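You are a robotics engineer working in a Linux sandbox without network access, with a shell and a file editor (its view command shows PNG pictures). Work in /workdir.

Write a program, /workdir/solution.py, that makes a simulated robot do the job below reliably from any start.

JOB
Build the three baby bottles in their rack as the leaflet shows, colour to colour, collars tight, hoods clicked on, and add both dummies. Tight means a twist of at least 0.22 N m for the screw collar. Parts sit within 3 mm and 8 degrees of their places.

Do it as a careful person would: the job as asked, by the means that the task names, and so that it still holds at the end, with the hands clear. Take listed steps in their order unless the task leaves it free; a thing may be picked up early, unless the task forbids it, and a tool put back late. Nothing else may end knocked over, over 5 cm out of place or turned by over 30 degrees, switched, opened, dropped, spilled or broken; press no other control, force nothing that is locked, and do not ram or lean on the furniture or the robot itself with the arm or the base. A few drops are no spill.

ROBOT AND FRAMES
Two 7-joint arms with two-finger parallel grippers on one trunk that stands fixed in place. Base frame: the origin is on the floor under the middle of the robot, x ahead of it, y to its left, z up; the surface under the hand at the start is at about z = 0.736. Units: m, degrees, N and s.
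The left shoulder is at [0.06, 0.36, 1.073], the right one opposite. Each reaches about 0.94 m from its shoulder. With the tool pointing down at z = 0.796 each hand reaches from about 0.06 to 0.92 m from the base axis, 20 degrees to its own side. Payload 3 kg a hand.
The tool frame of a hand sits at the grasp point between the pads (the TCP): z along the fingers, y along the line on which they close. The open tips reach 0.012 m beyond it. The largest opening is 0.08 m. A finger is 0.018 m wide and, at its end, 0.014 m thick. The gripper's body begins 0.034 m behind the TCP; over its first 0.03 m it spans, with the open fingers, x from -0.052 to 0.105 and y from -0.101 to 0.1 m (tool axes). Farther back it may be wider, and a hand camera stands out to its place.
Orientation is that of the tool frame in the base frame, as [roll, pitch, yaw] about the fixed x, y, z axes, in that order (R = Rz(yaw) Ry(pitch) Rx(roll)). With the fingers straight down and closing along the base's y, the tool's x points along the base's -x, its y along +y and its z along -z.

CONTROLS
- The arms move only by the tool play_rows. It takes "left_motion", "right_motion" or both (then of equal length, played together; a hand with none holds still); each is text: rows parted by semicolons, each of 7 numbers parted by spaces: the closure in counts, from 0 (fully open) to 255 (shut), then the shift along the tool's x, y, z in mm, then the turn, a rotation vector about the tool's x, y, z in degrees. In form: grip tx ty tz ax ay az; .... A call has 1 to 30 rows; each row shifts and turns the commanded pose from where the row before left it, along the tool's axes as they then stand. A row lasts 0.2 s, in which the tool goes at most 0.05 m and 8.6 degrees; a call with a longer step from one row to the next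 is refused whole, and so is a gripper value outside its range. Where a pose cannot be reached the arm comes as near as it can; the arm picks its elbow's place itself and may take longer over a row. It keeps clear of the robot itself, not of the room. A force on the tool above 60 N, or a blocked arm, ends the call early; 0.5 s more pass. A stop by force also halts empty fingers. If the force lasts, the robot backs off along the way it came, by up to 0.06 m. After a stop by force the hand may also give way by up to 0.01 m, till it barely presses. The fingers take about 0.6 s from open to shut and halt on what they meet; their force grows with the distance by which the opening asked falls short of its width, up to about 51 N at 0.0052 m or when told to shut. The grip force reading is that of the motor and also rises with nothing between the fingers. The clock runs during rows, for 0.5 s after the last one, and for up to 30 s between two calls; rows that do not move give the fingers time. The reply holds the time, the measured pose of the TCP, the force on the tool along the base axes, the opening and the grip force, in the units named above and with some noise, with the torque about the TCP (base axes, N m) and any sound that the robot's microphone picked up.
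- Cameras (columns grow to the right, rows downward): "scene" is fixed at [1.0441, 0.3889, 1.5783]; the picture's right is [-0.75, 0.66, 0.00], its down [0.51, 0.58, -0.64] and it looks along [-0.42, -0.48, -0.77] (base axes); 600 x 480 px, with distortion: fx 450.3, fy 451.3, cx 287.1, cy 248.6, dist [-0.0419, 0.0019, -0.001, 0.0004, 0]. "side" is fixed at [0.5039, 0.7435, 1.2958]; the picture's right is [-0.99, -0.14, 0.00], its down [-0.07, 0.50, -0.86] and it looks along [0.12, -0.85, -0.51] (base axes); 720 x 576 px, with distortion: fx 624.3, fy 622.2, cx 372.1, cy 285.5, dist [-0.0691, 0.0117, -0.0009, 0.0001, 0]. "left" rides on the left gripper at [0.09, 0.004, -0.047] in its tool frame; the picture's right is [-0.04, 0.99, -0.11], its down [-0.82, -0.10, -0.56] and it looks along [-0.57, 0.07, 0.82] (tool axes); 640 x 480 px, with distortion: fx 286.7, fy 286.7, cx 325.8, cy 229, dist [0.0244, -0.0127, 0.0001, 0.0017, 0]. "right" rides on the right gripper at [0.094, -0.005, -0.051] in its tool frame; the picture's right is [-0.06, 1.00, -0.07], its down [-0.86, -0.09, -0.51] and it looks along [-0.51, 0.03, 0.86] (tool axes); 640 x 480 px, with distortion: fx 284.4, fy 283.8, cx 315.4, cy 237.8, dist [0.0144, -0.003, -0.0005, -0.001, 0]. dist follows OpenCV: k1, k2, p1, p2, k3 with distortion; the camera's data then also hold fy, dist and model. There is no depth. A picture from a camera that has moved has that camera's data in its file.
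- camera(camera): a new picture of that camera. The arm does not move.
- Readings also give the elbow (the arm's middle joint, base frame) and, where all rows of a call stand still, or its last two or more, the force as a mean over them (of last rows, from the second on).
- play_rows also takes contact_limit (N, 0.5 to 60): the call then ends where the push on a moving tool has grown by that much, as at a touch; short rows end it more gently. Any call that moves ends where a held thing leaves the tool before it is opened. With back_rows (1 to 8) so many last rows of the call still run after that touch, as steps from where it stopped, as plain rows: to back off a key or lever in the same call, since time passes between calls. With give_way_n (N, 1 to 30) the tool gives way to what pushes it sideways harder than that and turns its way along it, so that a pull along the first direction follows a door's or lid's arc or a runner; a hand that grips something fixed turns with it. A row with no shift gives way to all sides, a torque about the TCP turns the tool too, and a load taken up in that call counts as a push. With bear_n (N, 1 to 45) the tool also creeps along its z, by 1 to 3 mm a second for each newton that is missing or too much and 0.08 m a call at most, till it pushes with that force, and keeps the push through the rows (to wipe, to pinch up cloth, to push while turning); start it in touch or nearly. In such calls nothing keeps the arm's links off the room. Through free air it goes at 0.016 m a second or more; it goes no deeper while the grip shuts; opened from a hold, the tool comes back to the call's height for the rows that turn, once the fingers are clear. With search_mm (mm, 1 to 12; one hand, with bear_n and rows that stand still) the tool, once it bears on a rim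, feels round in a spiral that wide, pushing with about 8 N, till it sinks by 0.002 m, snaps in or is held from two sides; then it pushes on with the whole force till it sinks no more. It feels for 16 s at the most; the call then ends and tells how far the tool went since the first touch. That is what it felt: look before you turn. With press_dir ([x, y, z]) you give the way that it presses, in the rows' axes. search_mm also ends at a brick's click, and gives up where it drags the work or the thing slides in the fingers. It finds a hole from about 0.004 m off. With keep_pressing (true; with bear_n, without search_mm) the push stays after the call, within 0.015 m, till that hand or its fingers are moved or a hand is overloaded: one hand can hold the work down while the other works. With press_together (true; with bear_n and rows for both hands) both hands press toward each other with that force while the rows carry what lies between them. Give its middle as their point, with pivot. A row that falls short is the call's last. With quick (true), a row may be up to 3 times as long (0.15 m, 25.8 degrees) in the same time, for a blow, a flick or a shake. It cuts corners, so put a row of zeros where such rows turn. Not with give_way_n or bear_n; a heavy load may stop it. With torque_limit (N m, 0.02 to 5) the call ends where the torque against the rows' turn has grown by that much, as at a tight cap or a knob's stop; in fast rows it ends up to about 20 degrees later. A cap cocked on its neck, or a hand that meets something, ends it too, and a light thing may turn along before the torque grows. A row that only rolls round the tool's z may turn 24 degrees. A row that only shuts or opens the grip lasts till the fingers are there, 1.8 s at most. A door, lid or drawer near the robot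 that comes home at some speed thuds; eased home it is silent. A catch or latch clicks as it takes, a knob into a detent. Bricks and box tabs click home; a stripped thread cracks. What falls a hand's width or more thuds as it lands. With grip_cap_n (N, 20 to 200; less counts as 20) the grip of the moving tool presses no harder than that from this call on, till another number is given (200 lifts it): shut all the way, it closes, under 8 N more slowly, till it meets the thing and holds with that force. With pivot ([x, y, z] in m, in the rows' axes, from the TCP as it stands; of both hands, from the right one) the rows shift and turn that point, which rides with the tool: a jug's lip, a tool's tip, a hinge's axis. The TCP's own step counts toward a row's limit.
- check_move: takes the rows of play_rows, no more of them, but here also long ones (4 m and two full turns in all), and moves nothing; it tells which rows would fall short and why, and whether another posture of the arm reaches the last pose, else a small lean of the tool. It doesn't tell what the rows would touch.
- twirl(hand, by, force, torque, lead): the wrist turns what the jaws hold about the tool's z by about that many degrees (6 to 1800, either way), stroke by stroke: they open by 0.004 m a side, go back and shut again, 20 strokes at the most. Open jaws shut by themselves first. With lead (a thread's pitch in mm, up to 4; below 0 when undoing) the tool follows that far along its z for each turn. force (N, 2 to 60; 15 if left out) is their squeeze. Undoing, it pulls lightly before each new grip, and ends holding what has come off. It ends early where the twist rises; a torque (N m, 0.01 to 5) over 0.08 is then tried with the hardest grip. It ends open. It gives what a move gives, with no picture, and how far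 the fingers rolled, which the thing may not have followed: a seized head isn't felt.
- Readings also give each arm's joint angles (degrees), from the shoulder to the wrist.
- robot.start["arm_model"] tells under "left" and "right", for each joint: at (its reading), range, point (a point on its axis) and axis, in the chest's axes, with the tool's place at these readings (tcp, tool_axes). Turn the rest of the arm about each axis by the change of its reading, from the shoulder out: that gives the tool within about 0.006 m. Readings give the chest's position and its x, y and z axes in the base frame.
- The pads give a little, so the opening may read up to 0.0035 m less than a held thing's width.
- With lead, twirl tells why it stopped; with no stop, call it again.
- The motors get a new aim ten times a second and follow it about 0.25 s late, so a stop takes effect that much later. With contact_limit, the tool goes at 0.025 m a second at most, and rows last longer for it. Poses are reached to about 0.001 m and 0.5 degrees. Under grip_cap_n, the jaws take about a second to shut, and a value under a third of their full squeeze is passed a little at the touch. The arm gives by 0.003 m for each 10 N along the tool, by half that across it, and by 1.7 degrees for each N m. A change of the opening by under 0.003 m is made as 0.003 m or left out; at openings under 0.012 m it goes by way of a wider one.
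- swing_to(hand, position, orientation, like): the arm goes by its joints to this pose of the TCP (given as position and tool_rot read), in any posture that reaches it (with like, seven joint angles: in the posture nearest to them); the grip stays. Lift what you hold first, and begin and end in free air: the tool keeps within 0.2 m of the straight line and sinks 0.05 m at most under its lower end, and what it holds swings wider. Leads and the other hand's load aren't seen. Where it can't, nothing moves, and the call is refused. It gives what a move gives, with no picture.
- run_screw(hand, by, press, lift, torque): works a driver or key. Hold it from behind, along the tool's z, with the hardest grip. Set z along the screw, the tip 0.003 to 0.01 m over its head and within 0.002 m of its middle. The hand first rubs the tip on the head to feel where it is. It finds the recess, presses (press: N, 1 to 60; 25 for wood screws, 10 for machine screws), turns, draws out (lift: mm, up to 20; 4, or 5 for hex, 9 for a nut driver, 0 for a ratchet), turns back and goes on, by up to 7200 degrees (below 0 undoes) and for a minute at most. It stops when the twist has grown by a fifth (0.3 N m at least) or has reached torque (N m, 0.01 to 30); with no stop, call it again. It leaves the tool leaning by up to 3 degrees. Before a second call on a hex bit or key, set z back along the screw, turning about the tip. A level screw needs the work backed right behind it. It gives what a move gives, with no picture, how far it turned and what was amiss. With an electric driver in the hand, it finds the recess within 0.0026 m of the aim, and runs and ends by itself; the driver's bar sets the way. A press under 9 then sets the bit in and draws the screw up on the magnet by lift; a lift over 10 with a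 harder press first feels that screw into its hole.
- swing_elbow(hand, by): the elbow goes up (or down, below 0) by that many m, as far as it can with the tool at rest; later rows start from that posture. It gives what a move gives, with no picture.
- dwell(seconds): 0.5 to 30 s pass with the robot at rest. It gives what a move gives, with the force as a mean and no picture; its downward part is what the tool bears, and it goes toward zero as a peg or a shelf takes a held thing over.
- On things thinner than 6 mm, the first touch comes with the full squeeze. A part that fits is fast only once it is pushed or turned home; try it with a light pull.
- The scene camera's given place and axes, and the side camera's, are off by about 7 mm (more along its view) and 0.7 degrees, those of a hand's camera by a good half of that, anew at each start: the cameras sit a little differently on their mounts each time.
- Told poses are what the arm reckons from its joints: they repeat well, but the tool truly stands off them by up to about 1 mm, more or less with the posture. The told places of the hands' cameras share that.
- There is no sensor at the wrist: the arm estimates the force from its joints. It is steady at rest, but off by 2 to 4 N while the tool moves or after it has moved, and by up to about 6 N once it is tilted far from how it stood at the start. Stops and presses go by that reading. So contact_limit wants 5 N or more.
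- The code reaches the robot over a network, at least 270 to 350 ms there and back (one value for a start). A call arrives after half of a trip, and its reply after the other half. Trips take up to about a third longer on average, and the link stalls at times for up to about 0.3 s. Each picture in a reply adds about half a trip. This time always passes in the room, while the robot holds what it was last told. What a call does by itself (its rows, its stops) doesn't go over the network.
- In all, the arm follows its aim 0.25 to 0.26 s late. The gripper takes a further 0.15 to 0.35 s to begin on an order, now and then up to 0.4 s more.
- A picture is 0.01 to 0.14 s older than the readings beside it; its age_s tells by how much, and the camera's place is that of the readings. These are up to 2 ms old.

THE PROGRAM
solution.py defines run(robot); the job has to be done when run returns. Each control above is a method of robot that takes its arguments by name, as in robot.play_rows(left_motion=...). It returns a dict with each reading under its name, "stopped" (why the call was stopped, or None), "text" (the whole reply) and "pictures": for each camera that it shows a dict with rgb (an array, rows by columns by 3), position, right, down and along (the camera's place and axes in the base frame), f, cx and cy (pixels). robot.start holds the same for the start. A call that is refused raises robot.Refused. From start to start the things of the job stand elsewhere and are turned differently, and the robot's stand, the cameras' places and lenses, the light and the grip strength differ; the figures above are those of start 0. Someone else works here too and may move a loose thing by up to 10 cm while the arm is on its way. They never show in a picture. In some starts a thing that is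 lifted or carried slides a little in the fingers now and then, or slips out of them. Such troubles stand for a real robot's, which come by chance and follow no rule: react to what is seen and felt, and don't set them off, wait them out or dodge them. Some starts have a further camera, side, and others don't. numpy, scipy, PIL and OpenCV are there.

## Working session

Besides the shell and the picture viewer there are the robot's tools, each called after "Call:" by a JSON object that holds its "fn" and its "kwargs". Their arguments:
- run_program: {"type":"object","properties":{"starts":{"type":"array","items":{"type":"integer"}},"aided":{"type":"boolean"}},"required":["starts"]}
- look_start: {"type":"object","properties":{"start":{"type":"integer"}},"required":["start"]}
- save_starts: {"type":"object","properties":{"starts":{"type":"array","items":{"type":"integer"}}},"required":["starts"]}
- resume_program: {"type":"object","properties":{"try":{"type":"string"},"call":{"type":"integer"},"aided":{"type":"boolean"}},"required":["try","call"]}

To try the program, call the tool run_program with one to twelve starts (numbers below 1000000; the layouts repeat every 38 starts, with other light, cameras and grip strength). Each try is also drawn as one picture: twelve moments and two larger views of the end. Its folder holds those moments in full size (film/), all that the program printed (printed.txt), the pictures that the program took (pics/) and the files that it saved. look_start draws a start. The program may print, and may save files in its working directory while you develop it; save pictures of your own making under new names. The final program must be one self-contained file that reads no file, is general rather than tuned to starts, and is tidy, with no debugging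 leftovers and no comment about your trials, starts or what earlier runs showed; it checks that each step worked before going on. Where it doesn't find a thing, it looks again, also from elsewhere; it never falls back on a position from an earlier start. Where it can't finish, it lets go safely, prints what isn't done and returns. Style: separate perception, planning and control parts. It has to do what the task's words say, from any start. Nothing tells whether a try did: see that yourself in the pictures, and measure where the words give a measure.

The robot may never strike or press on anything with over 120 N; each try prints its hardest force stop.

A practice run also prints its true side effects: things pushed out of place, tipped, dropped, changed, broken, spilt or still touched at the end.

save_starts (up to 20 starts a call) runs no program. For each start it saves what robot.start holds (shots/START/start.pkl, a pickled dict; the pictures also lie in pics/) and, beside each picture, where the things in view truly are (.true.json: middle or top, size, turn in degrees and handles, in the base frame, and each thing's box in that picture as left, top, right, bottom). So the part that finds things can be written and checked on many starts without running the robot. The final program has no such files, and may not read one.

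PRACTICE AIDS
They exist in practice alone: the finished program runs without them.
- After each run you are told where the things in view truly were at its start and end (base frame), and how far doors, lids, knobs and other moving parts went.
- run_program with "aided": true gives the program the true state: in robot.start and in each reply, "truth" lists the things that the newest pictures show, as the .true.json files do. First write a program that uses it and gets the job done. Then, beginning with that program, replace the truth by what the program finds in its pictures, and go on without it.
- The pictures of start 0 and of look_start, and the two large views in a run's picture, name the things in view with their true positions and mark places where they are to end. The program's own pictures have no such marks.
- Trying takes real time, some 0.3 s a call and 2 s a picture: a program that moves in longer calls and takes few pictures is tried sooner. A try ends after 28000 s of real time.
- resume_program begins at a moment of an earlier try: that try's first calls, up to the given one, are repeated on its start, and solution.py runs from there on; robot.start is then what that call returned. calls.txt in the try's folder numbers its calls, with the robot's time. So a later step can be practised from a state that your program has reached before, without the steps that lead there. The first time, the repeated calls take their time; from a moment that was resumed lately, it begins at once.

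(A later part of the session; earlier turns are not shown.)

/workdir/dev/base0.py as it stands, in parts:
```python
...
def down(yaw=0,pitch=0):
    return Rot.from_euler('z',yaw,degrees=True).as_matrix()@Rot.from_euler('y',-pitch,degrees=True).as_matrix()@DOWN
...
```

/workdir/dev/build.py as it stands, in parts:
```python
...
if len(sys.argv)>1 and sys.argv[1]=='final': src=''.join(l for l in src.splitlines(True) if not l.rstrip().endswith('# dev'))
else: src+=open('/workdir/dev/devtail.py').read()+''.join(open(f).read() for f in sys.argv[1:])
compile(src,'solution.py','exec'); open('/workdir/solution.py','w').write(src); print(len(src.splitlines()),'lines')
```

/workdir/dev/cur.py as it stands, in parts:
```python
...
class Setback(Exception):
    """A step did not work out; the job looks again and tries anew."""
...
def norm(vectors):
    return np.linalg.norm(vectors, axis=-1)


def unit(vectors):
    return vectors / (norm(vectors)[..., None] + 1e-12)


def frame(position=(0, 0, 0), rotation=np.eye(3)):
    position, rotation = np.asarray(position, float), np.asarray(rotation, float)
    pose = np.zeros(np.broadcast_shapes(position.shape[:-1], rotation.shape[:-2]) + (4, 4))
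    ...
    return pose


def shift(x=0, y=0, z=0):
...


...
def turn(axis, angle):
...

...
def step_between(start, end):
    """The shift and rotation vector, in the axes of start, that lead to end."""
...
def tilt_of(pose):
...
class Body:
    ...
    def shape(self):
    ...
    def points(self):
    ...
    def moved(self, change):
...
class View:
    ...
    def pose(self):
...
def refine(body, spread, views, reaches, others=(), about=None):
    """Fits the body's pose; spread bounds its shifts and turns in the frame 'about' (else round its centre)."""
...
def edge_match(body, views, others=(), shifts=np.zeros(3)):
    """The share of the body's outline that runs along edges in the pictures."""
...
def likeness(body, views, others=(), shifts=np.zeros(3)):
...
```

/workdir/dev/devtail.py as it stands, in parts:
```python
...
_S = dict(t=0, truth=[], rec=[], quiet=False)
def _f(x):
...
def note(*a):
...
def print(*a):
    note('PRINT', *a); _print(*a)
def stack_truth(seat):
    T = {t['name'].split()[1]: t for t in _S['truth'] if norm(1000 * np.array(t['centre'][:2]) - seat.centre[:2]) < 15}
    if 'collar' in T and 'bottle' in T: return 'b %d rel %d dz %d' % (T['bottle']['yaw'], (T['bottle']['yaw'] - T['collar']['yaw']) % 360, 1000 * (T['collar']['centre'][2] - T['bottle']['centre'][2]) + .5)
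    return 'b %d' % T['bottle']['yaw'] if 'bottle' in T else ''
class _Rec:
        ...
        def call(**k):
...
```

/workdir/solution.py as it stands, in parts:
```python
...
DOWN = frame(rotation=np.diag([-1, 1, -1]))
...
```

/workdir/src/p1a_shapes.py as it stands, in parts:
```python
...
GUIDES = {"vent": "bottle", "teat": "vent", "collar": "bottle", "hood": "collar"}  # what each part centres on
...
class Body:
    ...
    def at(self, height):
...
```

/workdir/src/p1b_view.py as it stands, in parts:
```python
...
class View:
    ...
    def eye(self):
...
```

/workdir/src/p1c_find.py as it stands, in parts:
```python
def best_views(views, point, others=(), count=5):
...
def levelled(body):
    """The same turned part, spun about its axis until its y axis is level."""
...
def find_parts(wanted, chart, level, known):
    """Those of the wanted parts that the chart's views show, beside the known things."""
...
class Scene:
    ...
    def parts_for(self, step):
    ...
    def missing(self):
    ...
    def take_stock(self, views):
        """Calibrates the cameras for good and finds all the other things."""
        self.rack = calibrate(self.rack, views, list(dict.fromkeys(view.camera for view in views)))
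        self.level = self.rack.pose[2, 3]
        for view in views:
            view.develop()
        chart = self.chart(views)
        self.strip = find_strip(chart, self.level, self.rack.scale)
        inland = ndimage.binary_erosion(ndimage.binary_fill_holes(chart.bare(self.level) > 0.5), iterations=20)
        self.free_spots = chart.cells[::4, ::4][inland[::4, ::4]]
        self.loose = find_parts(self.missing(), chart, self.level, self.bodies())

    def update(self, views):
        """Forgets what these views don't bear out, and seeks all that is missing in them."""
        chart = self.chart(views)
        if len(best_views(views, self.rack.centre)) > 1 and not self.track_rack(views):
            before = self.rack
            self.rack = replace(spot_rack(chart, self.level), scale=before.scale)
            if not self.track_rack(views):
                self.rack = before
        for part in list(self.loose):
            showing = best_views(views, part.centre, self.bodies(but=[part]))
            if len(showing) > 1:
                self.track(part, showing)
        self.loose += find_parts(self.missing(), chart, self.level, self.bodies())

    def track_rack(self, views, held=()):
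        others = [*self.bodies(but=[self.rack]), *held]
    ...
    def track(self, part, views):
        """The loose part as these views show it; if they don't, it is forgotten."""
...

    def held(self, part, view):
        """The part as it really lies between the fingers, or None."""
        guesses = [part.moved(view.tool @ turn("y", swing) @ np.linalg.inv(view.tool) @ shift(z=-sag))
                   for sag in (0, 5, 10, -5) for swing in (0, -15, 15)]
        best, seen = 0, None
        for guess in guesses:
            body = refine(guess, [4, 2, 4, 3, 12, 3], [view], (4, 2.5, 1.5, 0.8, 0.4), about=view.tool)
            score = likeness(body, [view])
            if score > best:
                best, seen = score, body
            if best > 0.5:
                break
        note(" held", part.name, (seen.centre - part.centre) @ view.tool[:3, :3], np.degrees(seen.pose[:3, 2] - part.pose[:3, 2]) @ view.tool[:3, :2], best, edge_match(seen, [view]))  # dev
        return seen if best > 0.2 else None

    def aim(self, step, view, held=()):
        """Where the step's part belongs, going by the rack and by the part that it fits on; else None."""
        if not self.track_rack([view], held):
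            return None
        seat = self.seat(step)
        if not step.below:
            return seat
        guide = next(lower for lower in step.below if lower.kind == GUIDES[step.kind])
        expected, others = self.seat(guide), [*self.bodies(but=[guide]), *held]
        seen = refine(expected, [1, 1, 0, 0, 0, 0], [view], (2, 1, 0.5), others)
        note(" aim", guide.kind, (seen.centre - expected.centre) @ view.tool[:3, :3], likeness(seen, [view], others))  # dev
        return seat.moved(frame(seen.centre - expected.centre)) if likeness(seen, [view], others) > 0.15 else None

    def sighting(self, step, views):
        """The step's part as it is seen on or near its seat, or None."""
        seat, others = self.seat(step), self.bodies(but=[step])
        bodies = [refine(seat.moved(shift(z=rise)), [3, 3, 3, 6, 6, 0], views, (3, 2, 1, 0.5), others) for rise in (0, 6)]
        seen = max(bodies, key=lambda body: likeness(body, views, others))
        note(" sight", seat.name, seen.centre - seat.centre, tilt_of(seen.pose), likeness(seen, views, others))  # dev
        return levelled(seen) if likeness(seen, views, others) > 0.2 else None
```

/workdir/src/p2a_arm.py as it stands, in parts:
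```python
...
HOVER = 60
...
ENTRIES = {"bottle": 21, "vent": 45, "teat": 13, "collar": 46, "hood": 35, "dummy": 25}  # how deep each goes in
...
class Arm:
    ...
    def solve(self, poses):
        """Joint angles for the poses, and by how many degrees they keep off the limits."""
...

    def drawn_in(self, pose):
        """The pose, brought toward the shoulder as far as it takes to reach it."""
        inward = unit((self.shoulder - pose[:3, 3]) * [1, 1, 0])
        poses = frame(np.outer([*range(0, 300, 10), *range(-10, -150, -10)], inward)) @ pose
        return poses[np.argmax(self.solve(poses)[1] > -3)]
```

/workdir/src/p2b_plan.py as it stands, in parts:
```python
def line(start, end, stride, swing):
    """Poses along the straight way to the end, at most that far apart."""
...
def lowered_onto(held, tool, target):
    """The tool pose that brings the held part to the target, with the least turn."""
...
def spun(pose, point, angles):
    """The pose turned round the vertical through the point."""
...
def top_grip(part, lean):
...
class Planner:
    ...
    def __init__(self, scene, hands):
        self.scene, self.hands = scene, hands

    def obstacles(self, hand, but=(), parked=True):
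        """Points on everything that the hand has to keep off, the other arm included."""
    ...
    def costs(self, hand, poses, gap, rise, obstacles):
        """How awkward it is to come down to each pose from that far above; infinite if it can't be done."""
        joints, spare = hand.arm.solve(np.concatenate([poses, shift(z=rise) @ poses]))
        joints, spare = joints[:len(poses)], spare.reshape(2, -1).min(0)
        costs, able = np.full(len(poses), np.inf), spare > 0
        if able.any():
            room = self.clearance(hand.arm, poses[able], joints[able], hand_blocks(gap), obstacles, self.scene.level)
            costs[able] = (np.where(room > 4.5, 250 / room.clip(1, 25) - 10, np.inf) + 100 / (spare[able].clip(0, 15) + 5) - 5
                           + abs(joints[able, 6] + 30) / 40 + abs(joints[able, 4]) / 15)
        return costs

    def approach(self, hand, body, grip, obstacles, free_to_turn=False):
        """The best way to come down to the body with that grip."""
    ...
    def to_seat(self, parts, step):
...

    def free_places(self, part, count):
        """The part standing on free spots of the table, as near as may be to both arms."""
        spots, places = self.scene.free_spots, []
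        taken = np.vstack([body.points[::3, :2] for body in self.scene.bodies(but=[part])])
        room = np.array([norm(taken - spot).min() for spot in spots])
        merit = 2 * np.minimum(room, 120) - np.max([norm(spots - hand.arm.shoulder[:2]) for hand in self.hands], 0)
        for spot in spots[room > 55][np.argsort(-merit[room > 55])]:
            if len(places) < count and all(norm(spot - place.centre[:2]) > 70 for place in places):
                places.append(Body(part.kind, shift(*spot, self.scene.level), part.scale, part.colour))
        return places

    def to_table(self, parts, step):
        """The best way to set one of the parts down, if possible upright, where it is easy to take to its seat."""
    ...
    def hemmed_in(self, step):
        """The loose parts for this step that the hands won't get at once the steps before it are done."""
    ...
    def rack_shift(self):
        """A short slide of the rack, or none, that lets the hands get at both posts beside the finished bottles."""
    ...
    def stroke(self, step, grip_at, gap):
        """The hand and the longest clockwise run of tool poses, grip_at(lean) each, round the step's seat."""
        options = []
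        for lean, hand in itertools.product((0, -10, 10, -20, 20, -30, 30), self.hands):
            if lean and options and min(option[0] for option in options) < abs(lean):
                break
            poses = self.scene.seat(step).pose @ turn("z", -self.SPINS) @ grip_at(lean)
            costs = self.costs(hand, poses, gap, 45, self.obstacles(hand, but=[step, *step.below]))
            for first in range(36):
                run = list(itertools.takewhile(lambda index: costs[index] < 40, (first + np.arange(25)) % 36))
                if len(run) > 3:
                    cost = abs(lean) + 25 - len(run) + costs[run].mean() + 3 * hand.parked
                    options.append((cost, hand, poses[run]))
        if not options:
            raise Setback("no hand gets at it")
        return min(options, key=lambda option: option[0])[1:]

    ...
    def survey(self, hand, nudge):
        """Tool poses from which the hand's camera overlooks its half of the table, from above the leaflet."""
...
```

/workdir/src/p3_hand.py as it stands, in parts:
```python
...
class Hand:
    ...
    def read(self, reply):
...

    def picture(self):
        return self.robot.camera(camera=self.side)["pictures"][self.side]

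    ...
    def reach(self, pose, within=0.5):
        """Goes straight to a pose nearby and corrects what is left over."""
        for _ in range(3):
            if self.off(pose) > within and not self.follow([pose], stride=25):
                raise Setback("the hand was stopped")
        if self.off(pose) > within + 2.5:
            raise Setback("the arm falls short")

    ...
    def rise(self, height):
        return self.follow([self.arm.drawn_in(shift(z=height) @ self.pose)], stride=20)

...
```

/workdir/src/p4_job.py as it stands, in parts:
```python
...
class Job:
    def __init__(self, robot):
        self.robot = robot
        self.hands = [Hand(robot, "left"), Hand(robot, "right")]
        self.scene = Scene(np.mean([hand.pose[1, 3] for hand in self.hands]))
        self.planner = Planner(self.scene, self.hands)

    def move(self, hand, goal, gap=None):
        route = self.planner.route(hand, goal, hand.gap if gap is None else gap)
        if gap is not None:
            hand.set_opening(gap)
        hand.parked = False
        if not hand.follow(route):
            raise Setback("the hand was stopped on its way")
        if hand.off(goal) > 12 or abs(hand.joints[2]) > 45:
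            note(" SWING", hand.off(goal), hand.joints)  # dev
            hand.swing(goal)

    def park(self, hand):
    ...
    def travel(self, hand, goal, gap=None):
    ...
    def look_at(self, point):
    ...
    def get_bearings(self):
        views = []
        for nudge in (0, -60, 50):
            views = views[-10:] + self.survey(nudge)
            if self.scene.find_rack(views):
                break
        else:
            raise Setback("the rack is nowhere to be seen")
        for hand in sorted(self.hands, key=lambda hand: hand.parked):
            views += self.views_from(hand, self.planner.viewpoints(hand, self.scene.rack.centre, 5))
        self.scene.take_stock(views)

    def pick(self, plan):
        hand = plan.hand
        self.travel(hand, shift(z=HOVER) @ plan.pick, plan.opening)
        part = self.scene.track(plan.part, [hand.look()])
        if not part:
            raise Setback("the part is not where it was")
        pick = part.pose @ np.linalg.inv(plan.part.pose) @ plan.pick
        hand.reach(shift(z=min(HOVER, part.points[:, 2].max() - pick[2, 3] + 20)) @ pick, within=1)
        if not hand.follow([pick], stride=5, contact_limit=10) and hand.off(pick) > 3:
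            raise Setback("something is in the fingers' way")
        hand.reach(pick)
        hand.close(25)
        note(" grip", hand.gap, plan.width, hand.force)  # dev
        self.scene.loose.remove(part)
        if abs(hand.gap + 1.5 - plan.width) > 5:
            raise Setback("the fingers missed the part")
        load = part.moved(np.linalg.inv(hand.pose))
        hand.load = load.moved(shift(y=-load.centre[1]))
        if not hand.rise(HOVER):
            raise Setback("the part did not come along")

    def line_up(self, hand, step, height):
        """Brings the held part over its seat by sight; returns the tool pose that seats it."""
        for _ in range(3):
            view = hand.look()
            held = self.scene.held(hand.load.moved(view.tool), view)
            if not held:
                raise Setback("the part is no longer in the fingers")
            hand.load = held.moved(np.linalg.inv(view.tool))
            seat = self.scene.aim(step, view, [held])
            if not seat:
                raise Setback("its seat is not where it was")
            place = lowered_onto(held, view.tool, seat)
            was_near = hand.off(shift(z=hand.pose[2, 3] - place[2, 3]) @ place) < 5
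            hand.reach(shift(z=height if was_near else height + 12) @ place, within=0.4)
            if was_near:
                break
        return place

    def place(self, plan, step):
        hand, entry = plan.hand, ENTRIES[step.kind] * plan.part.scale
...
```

View /workdir/pics/m.png

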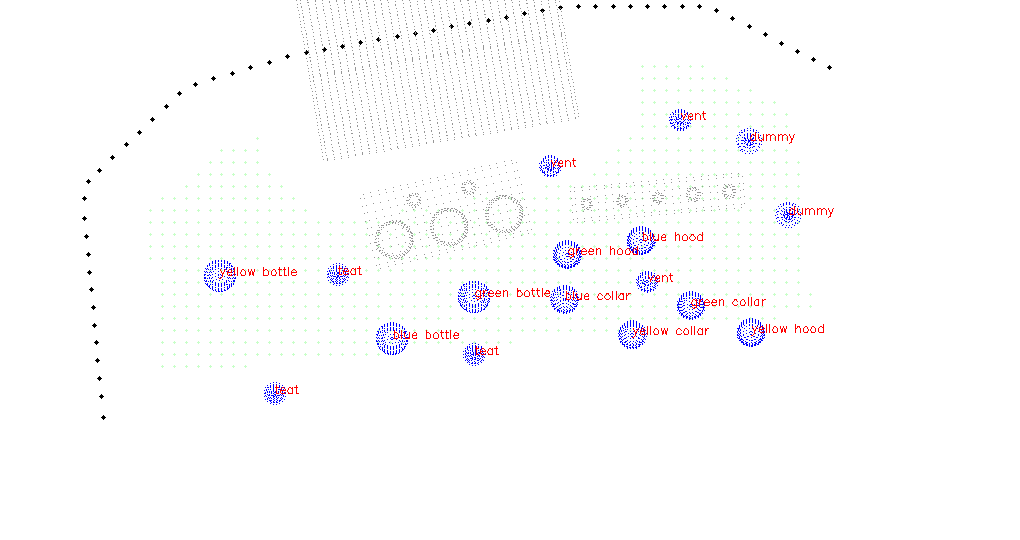

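```bash
cd /workdir && python3 - <<'E'
p='src/p2b_plan.py'; s=open(p).read()
s=s.replace("np.full(len(poses), np.inf), spare > 0\n","np.full(len(poses), np.inf), spare > -6\n")
s=s.replace('''            costs[able] = (np.where(room > 4.5, 250 / room.clip(1, 25) - 10, np.inf) + 100 / (spare[able].clip(0, 15) + 5) - 5
                           + abs(joints[able, 6] + 30) / 40 + abs(joints[able, 4]) / 15)''','''            costs[able] = (np.where(room > 3, 250 / room.clip(1, 25) - 10, np.inf)
                           + np.interp(spare[able], (-6, 0, 5, 15), (80, 20, 6, 0))
                           + abs(joints[able, 6] + 30) / 40 + abs(joints[able, 4]) / 15)''')
s=s.replace("cost = abs(lean) + 25 - len(run) + costs","cost = abs(lean) + 250 / len(run) - 10 + costs")
s=s.replace('''    def free_places(self''','''    def delivery(self, hand, target, support):
        """The tool pose, as near as may be to the present one, that brings the hand's load to the target."""
        angles = self.SPINS - 180
        poses = spun(lowered_onto(hand.load.moved(hand.pose), hand.pose, target), target.centre, angles)
        costs = self.costs(hand, poses, hand.gap + 9, 40, self.obstacles(hand, but=support)) + abs(angles) / 5 + 30 * (angles != 0)
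        if costs.min() == np.inf:
            raise Setback("the part has shifted too far in the fingers")
        return poses[costs.argmin()]

    def free_places(self''')
open(p,'w').write(s)

p='src/p1c_find.py'; s=open(p).read()
s=s.replace("iterations=20)","iterations=15)")
s=s.replace('''        self.loose += find_parts(self.missing(), chart, self.level, self.bodies())

    def track_rack''','''        self.review(views)
        self.loose += find_parts(self.missing(), chart, self.level, self.bodies())

    def review(self, views):
        """Checks the top part on each place in the rack, and whether a missing part has landed on its seat."""
        for step in self.steps[::-1]:
            seat = self.seat(step)
            on_top = all(lower.placed for lower in step.below) and not any(
                upper.placed for upper in self.steps if step in upper.below)
            showing = best_views(views, seat.at(seat.shape.height), self.bodies(but=[step, *step.below]))
            if on_top and len(showing) > 1 and (step.placed or seat.name in [part.name for part in self.missing()]):
                seen = self.sighting(step, showing)
                step.placed = self.is_seated(step, seen)
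                step.done = step.placed and step.done
                if seen and not step.placed:
                    self.loose.append(seen)

    def is_seated(self, step, seen):
        if not seen:
            return False
        offset = seen.centre - self.seat(step).centre
        low, high = (-3.5, 3.5) if step.done else {"collar": (-9, 4), "hood": (-3.5, 8)}.get(step.kind, (-3.5, 3.5))
        return bool(norm(offset[:2]) < 4 and low < offset[2] < high and tilt_of(seen.pose) < 7)

    def track_rack''')
a=s.index("    def held(self")
s=s[:a]+'''    def held(self, part, view):
        """The part as it really lies between the fingers, or None."""
        best, seen, pads = 0, None, view.tool @ shift(z=6)
        for sag, swing in itertools.product((0, 5, 11, -5, 20), (0, -15, 15)):
            guess = part.moved(pads @ turn("y", swing) @ np.linalg.inv(pads) @ shift(z=-sag))
            for aside in (4,) if sag or swing else (0.25, 4):
                body = refine(guess, [aside, 2, 4, 3, 12, 0.1], [view], (4, 2.5, 1.5, 0.8, 0.4), about=pads)
                if likeness(body, [view]) > best + 0.04:
                    best, seen = likeness(body, [view]), body
            if best > 0.45:
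                break
        note(" held", part.name, *((seen.centre - part.centre) @ view.tool[:3, :3], np.degrees(seen.pose[:3, 2] - part.pose[:3, 2]) @ view.tool[:3, :2], best, edge_match(seen, [view]), true_off(seen, view.tool)) * bool(seen)) if seen else None  # dev
        return seen if best > 0.2 else None

    def aim(self, step, view, held=()):
        """Where the step's part belongs, going by the rack and by the part that it fits on; else None."""
        if not self.track_rack([view], held):
            return None
        seat = self.seat(step)
        if not step.below:
            return seat
        guide = next(lower for lower in step.below if lower.kind == GUIDES[step.kind])
        expected, others = self.seat(guide), [*self.bodies(but=[guide]), *held]
        seen = refine(expected, [1, 1, 0, 0, 0, 0], [view], (2, 1, 0.5), others)
        note(" aim", guide.kind, (seen.centre - expected.centre) @ view.tool[:3, :3], likeness(seen, [view], others), edge_match(seen, [view], others), true_off(seen, view.tool))  # dev
        return seat.moved(frame(seen.centre - expected.centre)) if edge_match(seen, [view], others) > 0.25 else seat

    def sighting(self, step, views, held=()):
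        """The step's part as it is seen on or near its seat, or None."""
        seat, others = self.seat(step), [*self.bodies(but=[step]), *held]
        bodies = [refine(seat.moved(shift(z=rise)), [3, 3, 3, 6, 6, 0], views, (3, 2, 1, 0.5), others) for rise in (0, 6, -6)]
        seen = max(bodies, key=lambda body: likeness(body, views, others) + 0.04 * (body is bodies[0]))
        note(" sight", seat.name, seen.centre - seat.centre, tilt_of(seen.pose), likeness(seen, views, others), true_off(seen, np.eye(4)))  # dev
        return levelled(seen) if likeness(seen, views, others) > 0.2 else None
'''
open(p,'w').write(s)

p='src/p3_hand.py'; s=open(p).read()
a=s.index("    def picture(self")
s=s[:a]+'''    def call(self, control, **arguments):
        """Calls one of the robot's controls; tells whether it ran without a stop."""
        try:
            reply = control(**arguments)
        except self.robot.Refused as refusal:
            raise Setback(f"the robot refused a move: {refusal}") from refusal
        self.read(reply)
        return not reply["stopped"]

    def picture(self):
        return self.robot.camera(camera=self.side)["pictures"][self.side]

    def look(self):
        return View(self.camera, self.picture(), self.gap)

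    def play(self, steps, **options):
        rows = [" ".join([str(self.closure), *(f"{value:.3f}" for value in step)]) for step in steps]
        return all(self.call(self.robot.play_rows, **{f"{self.side}_motion": "; ".join(rows[first:first + 30])}, **options)
                   for first in range(0, len(rows), 30))

    def follow(self, waypoints, stride=48, **options):
        """Goes through the waypoints, more slowly where the way leads down."""
        poses = [self.pose]
        for waypoint in waypoints:
            steep = unit(waypoint[:3, 3] - poses[-1][:3, 3])[2] < -0.7
            poses.extend(line(poses[-1], waypoint, min(stride, 20) if steep else stride, 8.4))
        return self.play(step_between(np.array(poses[:-1]), np.array(poses[1:])), **options)

    def off(self, pose):
        """How far the tool is from the pose; a degree counts as 1.5 mm."""
        return norm(step_between(self.pose, pose) * [1, 1, 1, 1.5, 1.5, 1.5])

    def check_load(self):
        if self.load:
            self.play(np.zeros((3, 6)))
            if self.gap < 3:
                self.load = None
                raise Setback("the part slipped out of the fingers")

    def reach(self, pose, within=0.9):
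        """Goes straight to a pose nearby and corrects what is left over."""
        for _ in range(3):
            if self.off(pose) > within and not self.follow([pose], stride=10):
                self.check_load()
                raise Setback("the hand was stopped")
        if self.off(pose) > within + 2.5:
            raise Setback("the arm falls short")

    def feel_down(self, pose):
        """Goes gently down to the pose, or until it meets something; tells how far above the pose it ends."""
        for limit in (7, 11):
            if self.follow([pose], stride=3, contact_limit=limit) or self.off(pose) < 3.5:
                break
            self.check_load()
            self.follow([shift(z=self.pose[2, 3] - pose[2, 3] + 2) @ pose])
        return self.pose[2, 3] - pose[2, 3]

    def swing(self, pose):
        """Goes to a pose nearby by the joints, which also brings the elbow upright."""
        self.call(self.robot.swing_to, hand=self.side, position=(pose[:3, 3] / 1000).tolist(),
                  orientation=Rotation.from_matrix(pose[:3, :3]).as_euler("xyz", degrees=True).tolist(),
                  like=self.arm.solve(pose[None])[0][0].tolist())

    def rise(self, height):
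        if not self.follow([self.arm.drawn_in(shift(z=height) @ self.pose)], stride=15):
            self.check_load()

    def set_opening(self, gap):
        self.closure = int(np.clip(round(255 * (1 - gap / 80)), 0, 255))

    def open(self, gap):
        self.set_opening(gap)
        self.load = None
        self.play(np.zeros((1, 6)))

    def close(self, force):
        self.closure = 255
        if not self.play(np.zeros((1, 6)), grip_cap_n=force):
            self.play(np.zeros((3, 6)))

    def bear(self, force, steps):
        """Plays the steps while pressing straight down with that force."""
        return self.play(steps, bear_n=force, press_dir=(-self.pose[2, :3]).round(3).tolist())
'''
open(p,'w').write(s)

p='src/p2a_arm.py'; s=open(p).read()
s=s.replace("self.solve(poses)[1] > -3)]","self.solve(poses)[1] > least)]").replace("def drawn_in(self, pose):","def drawn_in(self, pose, least=-3):")
open(p,'w').write(s)
p='src/p3_hand.py'; s=open(p).read()
s=s.replace("self.arm.drawn_in(shift(z=height) @ self.pose)]","self.arm.drawn_in(shift(z=height) @ self.pose, least=-9)]")
open(p,'w').write(s)

p='src/p4_job.py'; s=open(p).read()
s=s.replace('''        if not hand.follow(route):
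''','''        if not hand.follow(route):
            hand.check_load()
''')
a=s.index("    def pick(self")
s=s[:a]+'''    def pick(self, plan):
        hand = plan.hand
        self.travel(hand, shift(z=HOVER) @ plan.pick.pose, plan.pick.opening)
        part = self.scene.track(min(self.scene.loose, key=lambda part: norm(part.centre - plan.pick.body.centre)), [hand.look()])
        if not part:
            raise Setback("the part is not where it was")
        pick = lowered_onto(plan.pick.body, plan.pick.pose, part)
        hand.reach(shift(z=min(HOVER, part.points[:, 2].max() - pick[2, 3] + 22)) @ pick, within=1.3)
        if hand.feel_down(pick) > 3.5:
            raise Setback("something is in the fingers' way")
        hand.reach(pick)
        hand.close(22)
        note(" grip", hand.gap, plan.grip.width, hand.force)  # dev
        squash = min(1, (hand.gap + 1) / plan.grip.width) if part.kind == "teat" else 1
        if squash < 0.4 or abs(hand.gap + 1.5 - squash * plan.grip.width) > 5:
            raise Setback("the fingers missed the part")
        self.scene.loose.remove(part)
        load = np.linalg.inv(hand.pose) @ pick @ np.linalg.inv(plan.grip.pose)
        hand.load = replace(part, pose=shift(y=-load[1, 3]) @ load, squash=squash)
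        hand.rise(HOVER)

    def regard_load(self, hand):
        view = hand.look()
        held = self.scene.held(hand.load.moved(view.tool), view)
        if held:
            hand.load = held.moved(np.linalg.inv(view.tool))
        else:
            hand.check_load()
        return view, held

    def hover(self, hand, pose):
        if abs(step_between(hand.pose, pose)[3:]).max() > 8:
            self.move(hand, shift(z=20) @ pose)
        hand.reach(pose, within=0.7)

    def line_up(self, hand, step, height):
        """Brings the held part that high over its seat by sight; returns the tool pose that seats it."""
        for look in range(4):
            view, held = self.regard_load(hand)
            if not held:
                raise Setback("the part has shifted in the fingers")
            seat = self.scene.aim(step, view, [held])
            if not seat or not (look or not step.below or self.scene.sighting(step.below[-1], [view], [held])):
                raise Setback("its seat is not as it was")
            place = self.planner.delivery(hand, seat, step.below[-1:])
            was_there = hand.off(shift(z=height) @ place) < 4
            self.hover(hand, shift(z=height) @ place)
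            if was_there:
                break
        return place

    def insert(self, plan, step):
        hand, height = plan.hand, ENTRIES[step.kind] * self.scene.rack.scale + 12
        self.travel(hand, hand.arm.drawn_in(shift(z=height + 20) @ plan.place.pose, least=-6))
        for nudge in ((0, 0), (0, 0), (1.2, 0), (-1.2, 0), (0, 1.2), (0, -1.2)):
            place = self.line_up(hand, step, height) @ shift(*nudge)
            short = hand.feel_down(shift(z=-1.5) @ place) - 1.5
            note(" down", hand.pose[:3, 3] - place[:3, 3], hand.force, hand.gap, hand.heard)  # dev
            if short < (8 if step.kind == "hood" else 3.5):
                break
            hand.reach(shift(z=height + 20) @ place, within=2)
        else:
            raise Setback("the part does not go in")
        hand.open(plan.place.opening)
        hand.rise(50)
        views = [hand.look()]
        self.scene.track_rack(views)
        step.placed = self.scene.is_seated(step, self.scene.sighting(step, views))
        if not step.placed:
            raise Setback("the part does not sit right")

    def set_down(self, hand, approach):
        """Puts the hand's load on the table."""
        self.travel(hand, shift(z=HOVER) @ approach.pose)
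        self.regard_load(hand)
        place = self.planner.delivery(hand, approach.body, ())
        self.hover(hand, shift(z=25) @ place)
        hand.feel_down(shift(z=-2) @ place)
        note(" set down", hand.pose[:3, 3] - place[:3, 3], hand.force)  # dev
        self.scene.loose.append(levelled(replace(hand.load.moved(hand.pose), squash=1)))
        hand.open(approach.opening)
        hand.rise(HOVER)
        if not self.scene.track(self.scene.loose[-1], [hand.look()]):
            self.scene.update(self.look_at(approach.body.centre))

    def relay(self, parts, step):
        """Moves one of the parts to a spot, and if it can onto its feet, from which it can be put in."""
        self.plan = self.planner.to_table(parts, step)
        if not self.plan:
            raise Setback("no hand gets at the part")
        note("RELAY", step.kind, self.plan.hand.side, self.plan.cost, self.plan.grip.lean, self.plan.place.body.centre, tilt_of(self.plan.place.body.pose))  # dev
        self.pick(self.plan)
        self.set_down(self.plan.hand, self.plan.place)

    def over_collar(self, step):
        """Brings an open hand over the step's collar; returns it, the tool poses for a stroke, and the collar."""
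        collar = self.scene.seat(step)
        raised = shift(z=max(2, 45.3 * collar.scale - 44))  # keeps the palm off the teat
        hand, poses = self.planner.stroke(step, lambda lean: raised @ top_grip(collar, lean).pose, 2 * collar.size + 5)
        self.travel(hand, shift(z=45) @ poses[0], 2 * collar.size + 5)
        seat = self.scene.aim(step, hand.look())
        if not seat:
            raise Setback("the rack is not where it was")
        poses = frame(seat.centre - collar.centre) @ poses
        hand.reach(shift(z=22) @ poses[0])
        if hand.feel_down(poses[0]) > 3.5:
            raise Setback("something is in the fingers' way")
        return hand, poses, seat

    def tighten(self, step):
        hand, poses, collar = self.over_collar(step)
        start, opening, sweep = poses[0], hand.gap, 10 * (len(poses) - 1)
        fast = 20 if tilt_of(start) > 179 else 8
        inward = unit((self.scene.rack.centre - collar.centre) * [1, 1, 0])

        def turning(angle, pace):
            count = int(np.ceil(abs(angle) / pace))
            return [step_between(start, spun(start, collar.centre, -angle / count))] * count

        for _ in range(int(np.ceil(700 / sweep))):
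            hand.reach(start)
            hand.close(200)
            hand.bear(18, np.zeros((5, 6)))
            before = hand.pose[2, 3]
            hand.bear(18, turning(sweep, fast))
            sunk, twist = before - hand.pose[2, 3], hand.torque[2]
            hand.open(opening)
            note(" run", sweep, sunk, twist - hand.torque[2], hand.pose[2, 3] - poses[0][2, 3], stack_truth(collar, hand))  # dev
            start = shift(z=max(start[2, 3] - sunk - poses[0][2, 3], -6.3 * collar.scale)) @ poses[0]
            hand.follow([shift(z=12) @ hand.pose])
            hand.play(turning(-sweep, fast))
        for push in (0, 7, 13):
            hand.reach(start)
            hand.close(200)
            rest = hand.force
            hand.bear(40, np.zeros((5, 6)))
            for _ in range(3):
                lack = (hand.force - rest) * [1, 1, 0] + push * inward
                hand.bear(40, [(*(0.25 * lack @ hand.pose[:3, :3]), 0, 0, 0), np.zeros(6)])
            before = hand.torque[2]
            hand.bear(40, turning(20, 5) + turning(10, 2))
            twist, force = hand.torque[2], hand.force - rest
            hand.open(opening)
            note(" tight", push, twist - before, twist - hand.torque[2], force, hand.pose[:3, 3] - start[:3, 3], stack_truth(collar, hand))  # dev
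            hand.follow([shift(z=28) @ hand.pose])
            hand.play(turning(-30, fast))
        hand.reach(shift(z=45) @ poses[0], within=3)
        step.done = True
        views = [hand.look()]
        self.scene.track_rack(views)
        self.scene.sighting(step, views)

    def click(self, step):
        hood = self.scene.seat(step)

        def tips_on_top(lean):
            return shift(z=hood.shape.height * hood.scale) @ DOWN @ turn("y", lean) @ shift(7 * np.sign(lean), 0, -12)

        hand, poses = self.planner.stroke(step, tips_on_top, 0)
        press = min(poses, key=hand.off)
        self.travel(hand, shift(z=30) @ press, 0)
        hand.reach(shift(z=12) @ press)
        hand.feel_down(shift(z=-2) @ press)
        note(" touch", hand.pose[:3, 3] - press[:3, 3], hand.force, hand.heard)  # dev
        for force in (15, 30, 45):
            hand.bear(force, np.zeros((6, 6)))
            note(" press", hand.pose[:3, 3] - press[:3, 3], hand.force, hand.heard)  # dev
        hand.follow([shift(z=45) @ hand.pose])
        hand.set_opening(60)
        hand.reach(shift(z=35) @ press, within=3)
        hand.heard = ""
        self.scene.sighting(step, [hand.look()])

    def make_room_at_posts(self):
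        """Slides the rack a little by its middle bottle, if the posts would be out of reach otherwise."""
        offset = self.planner.rack_shift()
        if offset.any():
            hand, poses, _ = self.over_collar(self.scene.steps[10])
            opening = hand.gap
            hand.close(200)
            hand.follow([frame(offset) @ hand.pose], stride=3, contact_limit=15)
            self.scene.rack = self.scene.rack.moved(shift(*(hand.pose - poses[0])[:2, 3]))
            hand.open(opening)
            hand.rise(50)
            self.scene.update(self.look_at(self.scene.rack.centre))

    def clear_rack_sides(self):
        """Moves the parts away that the bottles would hem in."""
        for step in self.scene.steps[:2:-1]:
            for part in self.planner.hemmed_in(step):
                self.carefully(f"the {part.name}", self.relay, [part], step)

    def do(self, step):
        if not (step.placed or self.scene.parts_for(step)):
            self.scene.update(self.survey(next(self.nudges)))
        if not step.placed:
            parts = self.scene.parts_for(step)
            if not parts:
                raise Setback("the part is nowhere to be seen")
            self.plan = self.planner.to_seat(parts, step)
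            if not self.plan:
                self.relay(parts, step)
                return
            note(step.label, self.plan.hand.side, self.plan.cost, "lean", self.plan.grip.lean)  # dev
            self.pick(self.plan)
            self.insert(self.plan, step)
        if step.kind == "collar":
            self.tighten(step)
        if step.kind == "hood":
            self.click(step)
        step.done = True

    def recover(self):
        """Frees the working hand without dropping anything, and looks at what is around it."""
        hand = min(self.hands, key=lambda hand: hand.parked)
        spot = np.append(hand.pose[:2, 3], self.scene.level + 30)
        if hand.load:
            self.set_down(hand, self.plan.pick)
        else:
            hand.open(hand.gap + 12 * (hand.closure == 255))
            hand.rise(40)
        self.scene.update(self.look_at(spot))

    def carefully(self, label, action, *arguments):
        for action, arguments in [(action, arguments)] + 3 * [(self.recover, ())]:
            try:
                return action(*arguments)
            except Setback as setback:
                print(f"Setback with {label}: {setback}.")

    def run(self):
        self.get_bearings()
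        self.clear_rack_sides()
        for step in self.scene.steps:
            if step is self.scene.steps[12] and self.scene.steps[10].done:
                self.carefully("the rack", self.make_room_at_posts)
            for _ in range(6):
                if not step.done and all(lower.done for lower in step.below):
                    self.carefully(step.label, self.do, step)
        for hand in self.hands:
            self.park(hand)


def run(robot):
    Job(robot).run()
'''
s=s.replace('''        self.planner = Planner(self.scene, self.hands)
''','''        self.planner, self.plan = Planner(self.scene, self.hands), None
        self.nudges = itertools.cycle((0, -60, 50))
''').replace('''        for nudge in (0, -60, 50):
            views = views[-10:] + self.survey(nudge)''','''        for _ in range(3):
            views = views[-10:] + self.survey(next(self.nudges))''').replace("        self.robot = robot\n        self.hands","        self.hands")
open(p,'w').write(s)

p='dev/devtail.py'; s=open(p).read()
s=s.replace("def stack_truth(seat):\n","""def true_off(body, axes):
    T = [t for t in _S['truth'] if body.kind == t['name'].split()[1] and norm(1000 * np.array(t['centre']) - body.centre) < 30]
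    return 'true%s t%d' % (_f((1000 * np.array(T[0]['centre']) - body.centre) @ axes[:3, :3]), T[0]['tilt']) if T else ''
def stack_truth(seat, hand):
    if not _S['truth']: return ''
""")
open(p,'w').write(s)
E
python3 dev/build.py
```

```text
1749 lines
```

Call:
{"fn": "run_program", "kwargs": {"starts": [0,25,35,20], "aided": true}}

```text
start 0: the program ran to its end; ended at 1380 s after 736 calls; force stops 0; side effects: none; picture: runs/019_start0/film.png
truly, at the start (base frame, m): bottle rack middle [0.717, -0.033, 0.754], turned -124.0 degrees; baby bottle middle [0.643, 0.313, 0.788], turned -97.0 degrees; air vent middle [0.76, -0.448, 0.766], turned -80.0 degrees; bottle teat middle [0.808, 0.25, 0.754], turned -89.0 degrees; baby bottle middle [0.844, 0.171, 0.788], turned -22.0 degrees; air vent middle [0.47, -0.152, 0.766], turned 136.0 degrees; bottle teat middle [0.6, 0.147, 0.754], turned -129.0 degrees; baby bottle middle [0.53, 0.232, 0.788], turned -140.0 degrees; air vent middle [0.493, -0.406, 0.766], turned -17.0 degrees; bottle teat middle [0.466, -0.031, 0.754], turned 137.0 degrees; baby dummy middle [0.827, -0.481, 0.757], turned -109.0 degrees; baby dummy middle [0.638, -0.545, 0.757], turned 145.0 degrees; screw collar middle [0.551, -0.016, 0.748], turned -108.0 degrees; bottle hood middle [0.442, -0.29, 0.756], turned -34.0 degrees; screw collar middle [0.503, -0.333, 0.748], turned -106.0 degrees; bottle hood middle [0.466, 0.036, 0.756], turned 176.0 degrees
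truly, at the end (base frame, m): bottle rack middle [0.721, -0.033, 0.754], turned -125.0 degrees; baby bottle middle [0.791, 0.028, 0.795], turned -41.0 degrees; air vent middle [0.686, -0.117, 0.833], turned -7.0 degrees; bottle teat middle [0.791, 0.027, 0.87], turned -40.0 degrees; baby bottle middle [0.739, -0.045, 0.795], turned -32.0 degrees; air vent middle [0.791, 0.027, 0.833], turned -149.0 degrees; bottle teat middle [0.673, 0.035, 0.746], turned -14.0 degrees; baby bottle middle [0.686, -0.117, 0.795], turned -166.0 degrees; air vent middle [0.74, -0.044, 0.833], turned 74.0 degrees; bottle teat middle [0.74, -0.044, 0.87], turned 87.0 degrees; baby dummy middle [0.72, 0.023, 0.767], turned -169.0 degrees; baby dummy middle [0.668, -0.05, 0.767], turned 46.0 degrees; screw collar middle [0.791, 0.028, 0.848], turned -87.0 degrees; bottle hood middle [0.791, 0.028, 0.874], turned -101.0 degrees; screw collar middle [0.739, -0.045, 0.848], turned -146.0 degrees; bottle hood middle [0.739, -0.045, 0.874], turned -83.0 degrees
Setback with the vent at the green ring: the part is not where it was.
Setback with the teat at the blue ring: the part has shifted in the fingers.
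Setback with the teat at the blue ring: the part has shifted in the fingers.
Setback with the teat at the green ring: the part has shifted in the fingers.
Setback with the teat at the green ring: the part has shifted too far in the fingers.
Setback with the teat at the green ring: the part has shifted too far in the fingers.
Setback with the teat at the green ring: the part has shifted too far in the fingers.
Setback with the teat at the yellow ring: no hand gets at the part.
Setback with the teat at the yellow ring: no hand gets at the part.
Setback with the teat at the yellow ring: no hand gets at the part.
Setback with the teat at the yellow ring: no hand gets at the part.
Setback with the teat at the yellow ring: no hand gets at the part.
Setback with the teat at the yellow ring: no hand gets at the part.

start 25: the program ran to its end; ended at 1430 s after 711 calls; force stops 0; side effects: none; picture: runs/019_start25/film.png
truly, at the start (base frame, m): bottle rack middle [0.593, 0.279, 0.764], turned -171.0 degrees; baby bottle middle [0.454, 0.373, 0.798], turned -25.0 degrees; air vent middle [0.573, -0.028, 0.776], turned 36.0 degrees; bottle teat middle [0.52, 0.64, 0.765], turned 19.0 degrees; baby bottle middle [0.559, 0.573, 0.798], turned 110.0 degrees; air vent middle [0.81, 0.177, 0.776], turned -65.0 degrees; bottle teat middle [0.664, 0.514, 0.765], turned 174.0 degrees; baby bottle middle [0.795, 0.575, 0.798], turned -92.0 degrees; air vent middle [0.819, -0.242, 0.776], turned -54.0 degrees; bottle teat middle [0.541, 0.375, 0.765], turned 143.0 degrees; baby dummy middle [0.873, 0.095, 0.768], turned 94.0 degrees; baby dummy middle [0.757, -0.159, 0.768], turned 56.0 degrees; screw collar middle [0.589, -0.181, 0.759], turned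 118.0 degrees; bottle hood middle [0.732, -0.089, 0.766], turned -37.0 degrees; screw collar middle [0.845, -0.31, 0.759], turned 172.0 degrees; bottle hood middle [0.66, -0.133, 0.766], turned 144.0 degrees
truly, at the end (base frame, m): bottle rack middle [0.595, 0.28, 0.764], turned -171.0 degrees; baby bottle middle [0.685, 0.274, 0.805], turned 150.0 degrees; air vent middle [0.569, -0.022, 0.758], turned 36.0 degrees; bottle teat middle [0.6, 0.259, 0.878], turned -21.0 degrees; baby bottle middle [0.599, 0.26, 0.805], turned 85.0 degrees; air vent middle [0.685, 0.274, 0.842], turned 131.0 degrees; bottle teat middle [0.685, 0.275, 0.878], turned -32.0 degrees; baby bottle middle [0.512, 0.244, 0.805], turned -122.0 degrees; air vent middle [0.599, 0.259, 0.842], turned -30.0 degrees; bottle teat middle [0.541, 0.375, 0.765], turned 143.0 degrees; baby dummy middle [0.547, 0.305, 0.777], turned 13.0 degrees; baby dummy middle [0.633, 0.318, 0.777], turned 16.0 degrees; screw collar middle [0.685, 0.274, 0.857], turned 86.0 degrees; bottle hood middle [0.685, 0.274, 0.882], turned 123.0 degrees; screw collar middle [0.599, 0.26, 0.857], turned -81.0 degrees; bottle hood middle [0.599, 0.26, 0.882], turned 173.0 degrees
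Setback with the vent at the blue ring: its seat is not as it was.
Setback with the vent at the blue ring: its seat is not as it was.
Setback with the vent at the blue ring: its seat is not as it was.
Setback with the vent at the yellow ring: its seat is not as it was.
Setback with the vent at the yellow ring: its seat is not as it was.
Setback with the vent at the yellow ring: its seat is not as it was.
Setback with the vent at the yellow ring: its seat is not as it was.
Setback with the vent at the yellow ring: its seat is not as it was.
Setback with the vent at the yellow ring: its seat is not as it was.

start 35: the program ran to its end; ended at 1215 s after 586 calls; force stops 0; side effects: none; picture: runs/019_start35/film.png
truly, at the start (base frame, m): bottle rack middle [0.584, 0.256, 0.761], turned 97.0 degrees; baby bottle middle [0.373, 0.25, 0.795], turned -108.0 degrees; air vent middle [0.791, -0.076, 0.773], turned -100.0 degrees; bottle teat middle [0.46, 0.639, 0.762], turned 133.0 degrees; baby bottle middle [0.527, 0.508, 0.795], turned -92.0 degrees; air vent middle [0.561, -0.054, 0.773], turned 18.0 degrees; bottle teat middle [0.494, 0.429, 0.762], turned 12.0 degrees; baby bottle middle [0.325, 0.492, 0.795], turned -42.0 degrees; air vent middle [0.411, -0.02, 0.773], turned 121.0 degrees; bottle teat middle [0.466, 0.118, 0.762], turned -43.0 degrees; baby dummy middle [0.758, -0.201, 0.76], turned 29.0 degrees; baby dummy middle [0.872, -0.183, 0.765], turned 37.0 degrees; screw collar middle [0.558, -0.18, 0.756], turned -134.0 degrees; bottle hood middle [0.485, -0.008, 0.763], turned -34.0 degrees; screw collar middle [0.766, -0.359, 0.756], turned 54.0 degrees; bottle hood middle [0.525, -0.354, 0.763], turned 45.0 degrees
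truly, at the end (base frame, m): bottle rack middle [0.581, 0.265, 0.761], turned 105.0 degrees; baby bottle middle [0.367, 0.219, 0.767], turned -92.0 degrees; air vent middle [0.791, -0.076, 0.773], turned -100.0 degrees; baby bottle middle [0.562, 0.259, 0.802], turned -104.0 degrees; air vent middle [0.562, 0.259, 0.838], turned 64.0 degrees; bottle teat middle [0.494, 0.429, 0.762], turned 12.0 degrees; baby bottle middle [0.54, 0.344, 0.802], turned -45.0 degrees; air vent middle [0.54, 0.344, 0.838], turned -134.0 degrees; bottle teat middle [0.54, 0.345, 0.874], turned 19.0 degrees; baby dummy middle [0.601, 0.315, 0.774], turned 90.0 degrees; baby dummy middle [0.623, 0.231, 0.774], turned 98.0 degrees; screw collar middle [0.558, -0.18, 0.756], turned -134.0 degrees; bottle hood middle [0.485, -0.008, 0.763], turned -34.0 degrees; screw collar middle [0.562, 0.259, 0.854], turned 36.0 degrees; bottle hood middle [0.562, 0.259, 0.878], turned 25.0 degrees; screw collar middle [0.54, 0.344, 0.854], turned 62.0 degrees
Setback with the bottle at the blue ring: the part slipped out of the fingers.
Setback with the bottle at the blue ring: its seat is not as it was.
Setback with the bottle at the blue ring: the robot refused a move: it found no way there; nothing moved.
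Setback with the bottle at the blue ring: the robot refused a move: it found no way there; nothing moved.
Setback with the bottle at the blue ring: the robot refused a move: it found no way there; nothing moved.
Setback with the bottle at the blue ring: the robot refused a move: it found no way there; nothing moved.
Setback with the collar at the green ring: the part is not where it was.

start 20: the program ran to its end; ended at 1476 s after 677 calls; force stops 0; side effects: none; picture: runs/019_start20/film.png
truly, at the start (base frame, m): bottle rack middle [0.793, 0.134, 0.754], turned 103.0 degrees; baby bottle middle [0.586, 0.224, 0.791], turned 18.0 degrees; air vent middle [0.68, -0.202, 0.767], turned -72.0 degrees; bottle teat middle [0.559, 0.086, 0.755], turned -101.0 degrees; baby bottle middle [0.655, 0.087, 0.791], turned -167.0 degrees; air vent middle [0.951, -0.258, 0.767], turned 72.0 degrees; bottle teat middle [0.693, 0.315, 0.755], turned 80.0 degrees; baby bottle middle [0.691, 0.511, 0.791], turned -68.0 degrees; air vent middle [0.873, -0.041, 0.767], turned -114.0 degrees; bottle teat middle [0.494, 0.42, 0.755], turned -161.0 degrees; baby dummy middle [0.792, -0.437, 0.758], turned -166.0 degrees; baby dummy middle [0.917, -0.373, 0.758], turned -4.0 degrees; screw collar middle [0.651, -0.065, 0.748], turned 13.0 degrees; bottle hood middle [0.748, -0.193, 0.756], turned -153.0 degrees; screw collar middle [0.64, -0.275, 0.748], turned 96.0 degrees; bottle hood middle [0.726, -0.069, 0.756], turned 98.0 degrees
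truly, at the end (base frame, m): bottle rack middle [0.782, 0.144, 0.754], turned 103.0 degrees; baby bottle middle [0.783, 0.048, 0.798], turned -144.0 degrees; air vent middle [0.761, 0.139, 0.837], turned 140.0 degrees; bottle teat middle [0.761, 0.139, 0.876], turned 119.0 degrees; baby bottle middle [0.761, 0.139, 0.798], turned 48.0 degrees; air vent middle [0.951, -0.258, 0.767], turned 72.0 degrees; baby bottle middle [0.738, 0.231, 0.798], turned -89.0 degrees; air vent middle [0.783, 0.049, 0.837], turned -91.0 degrees; bottle teat middle [0.494, 0.42, 0.755], turned -161.0 degrees; baby dummy middle [0.805, 0.198, 0.768], turned 134.0 degrees; baby dummy middle [0.917, -0.373, 0.758], turned -4.0 degrees; screw collar middle [0.783, 0.048, 0.854], turned -132.0 degrees; bottle hood middle [0.783, 0.048, 0.881], turned -155.0 degrees; screw collar middle [0.761, 0.139, 0.854], turned 117.0 degrees; bottle hood middle [0.726, -0.069, 0.756], turned 98.0 degrees; screw collar middle [0.591, -0.177, 0.748], turned 51.0 degrees
ed a move: it found no way there; nothing moved.
Setback with the vent at the yellow ring: the robot refused a move: it found no way there; nothing moved.
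Setback with the vent at the yellow ring: the robot refused a move: it found no way there; nothing moved.
Setback with the vent at the yellow ring: the robot refused a move: it found no way there; nothing moved.
Setback with the vent at the yellow ring: the robot refused a move: it found no way there; nothing moved.
Setback with the vent at the yellow ring: the robot refused a move: it found no way there; nothing moved.
Setback with the vent at the yellow ring: the robot refused a move: it found no way there; nothing moved.
Setback with the vent at the yellow ring: the robot refused a move: it found no way there; nothing moved.
Setback with the vent at the yellow ring: the robot refused a move: it found no way there; nothing moved.
Setback with the vent at the yellow ring: the robot refused a move: it found no way there; nothing moved.
Setback with the vent at the yellow ring: the robot refused a move: it found no way there; nothing moved.
Setback with the vent at the yellow ring: the robot refused a move: it found no way there; nothing moved.
Setback with the vent at the yellow ring: the robot refused a move: it found no way there; nothing moved.
Setback with the vent at the yellow ring: the robot refused a move: it found no way there; nothing moved.
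Setback with the vent at the yellow ring: the robot refused a move: it found no way there; nothing moved.
Setback with the vent at the yellow ring: the robot refused a move: it found no way there; nothing moved.
Setback with the vent at the yellow ring: the robot refused a move: it found no way there; nothing moved.
Setback with the vent at the yellow ring: the robot refused a move: it found no way there; nothing moved.
Setback with the vent at the yellow ring: the robot refused a move: it found no way there; nothing moved.
Setback with the hood at the blue ring: the part has shifted too far in the fingers.
Setback with the hood at the blue ring: the part has shifted too far in the fingers.
Setback with the hood at the blue ring: the part has shifted too far in the fingers.
Setback with dummy 1: no hand gets at the part.
Setback with dummy 1: no hand gets at the part.
Setback with dummy 1: no hand gets at the part.
Setback with dummy 1: no hand gets at the part.
Setback with dummy 1: no hand gets at the part.
Setback with dummy 1: no hand gets at the part.
```

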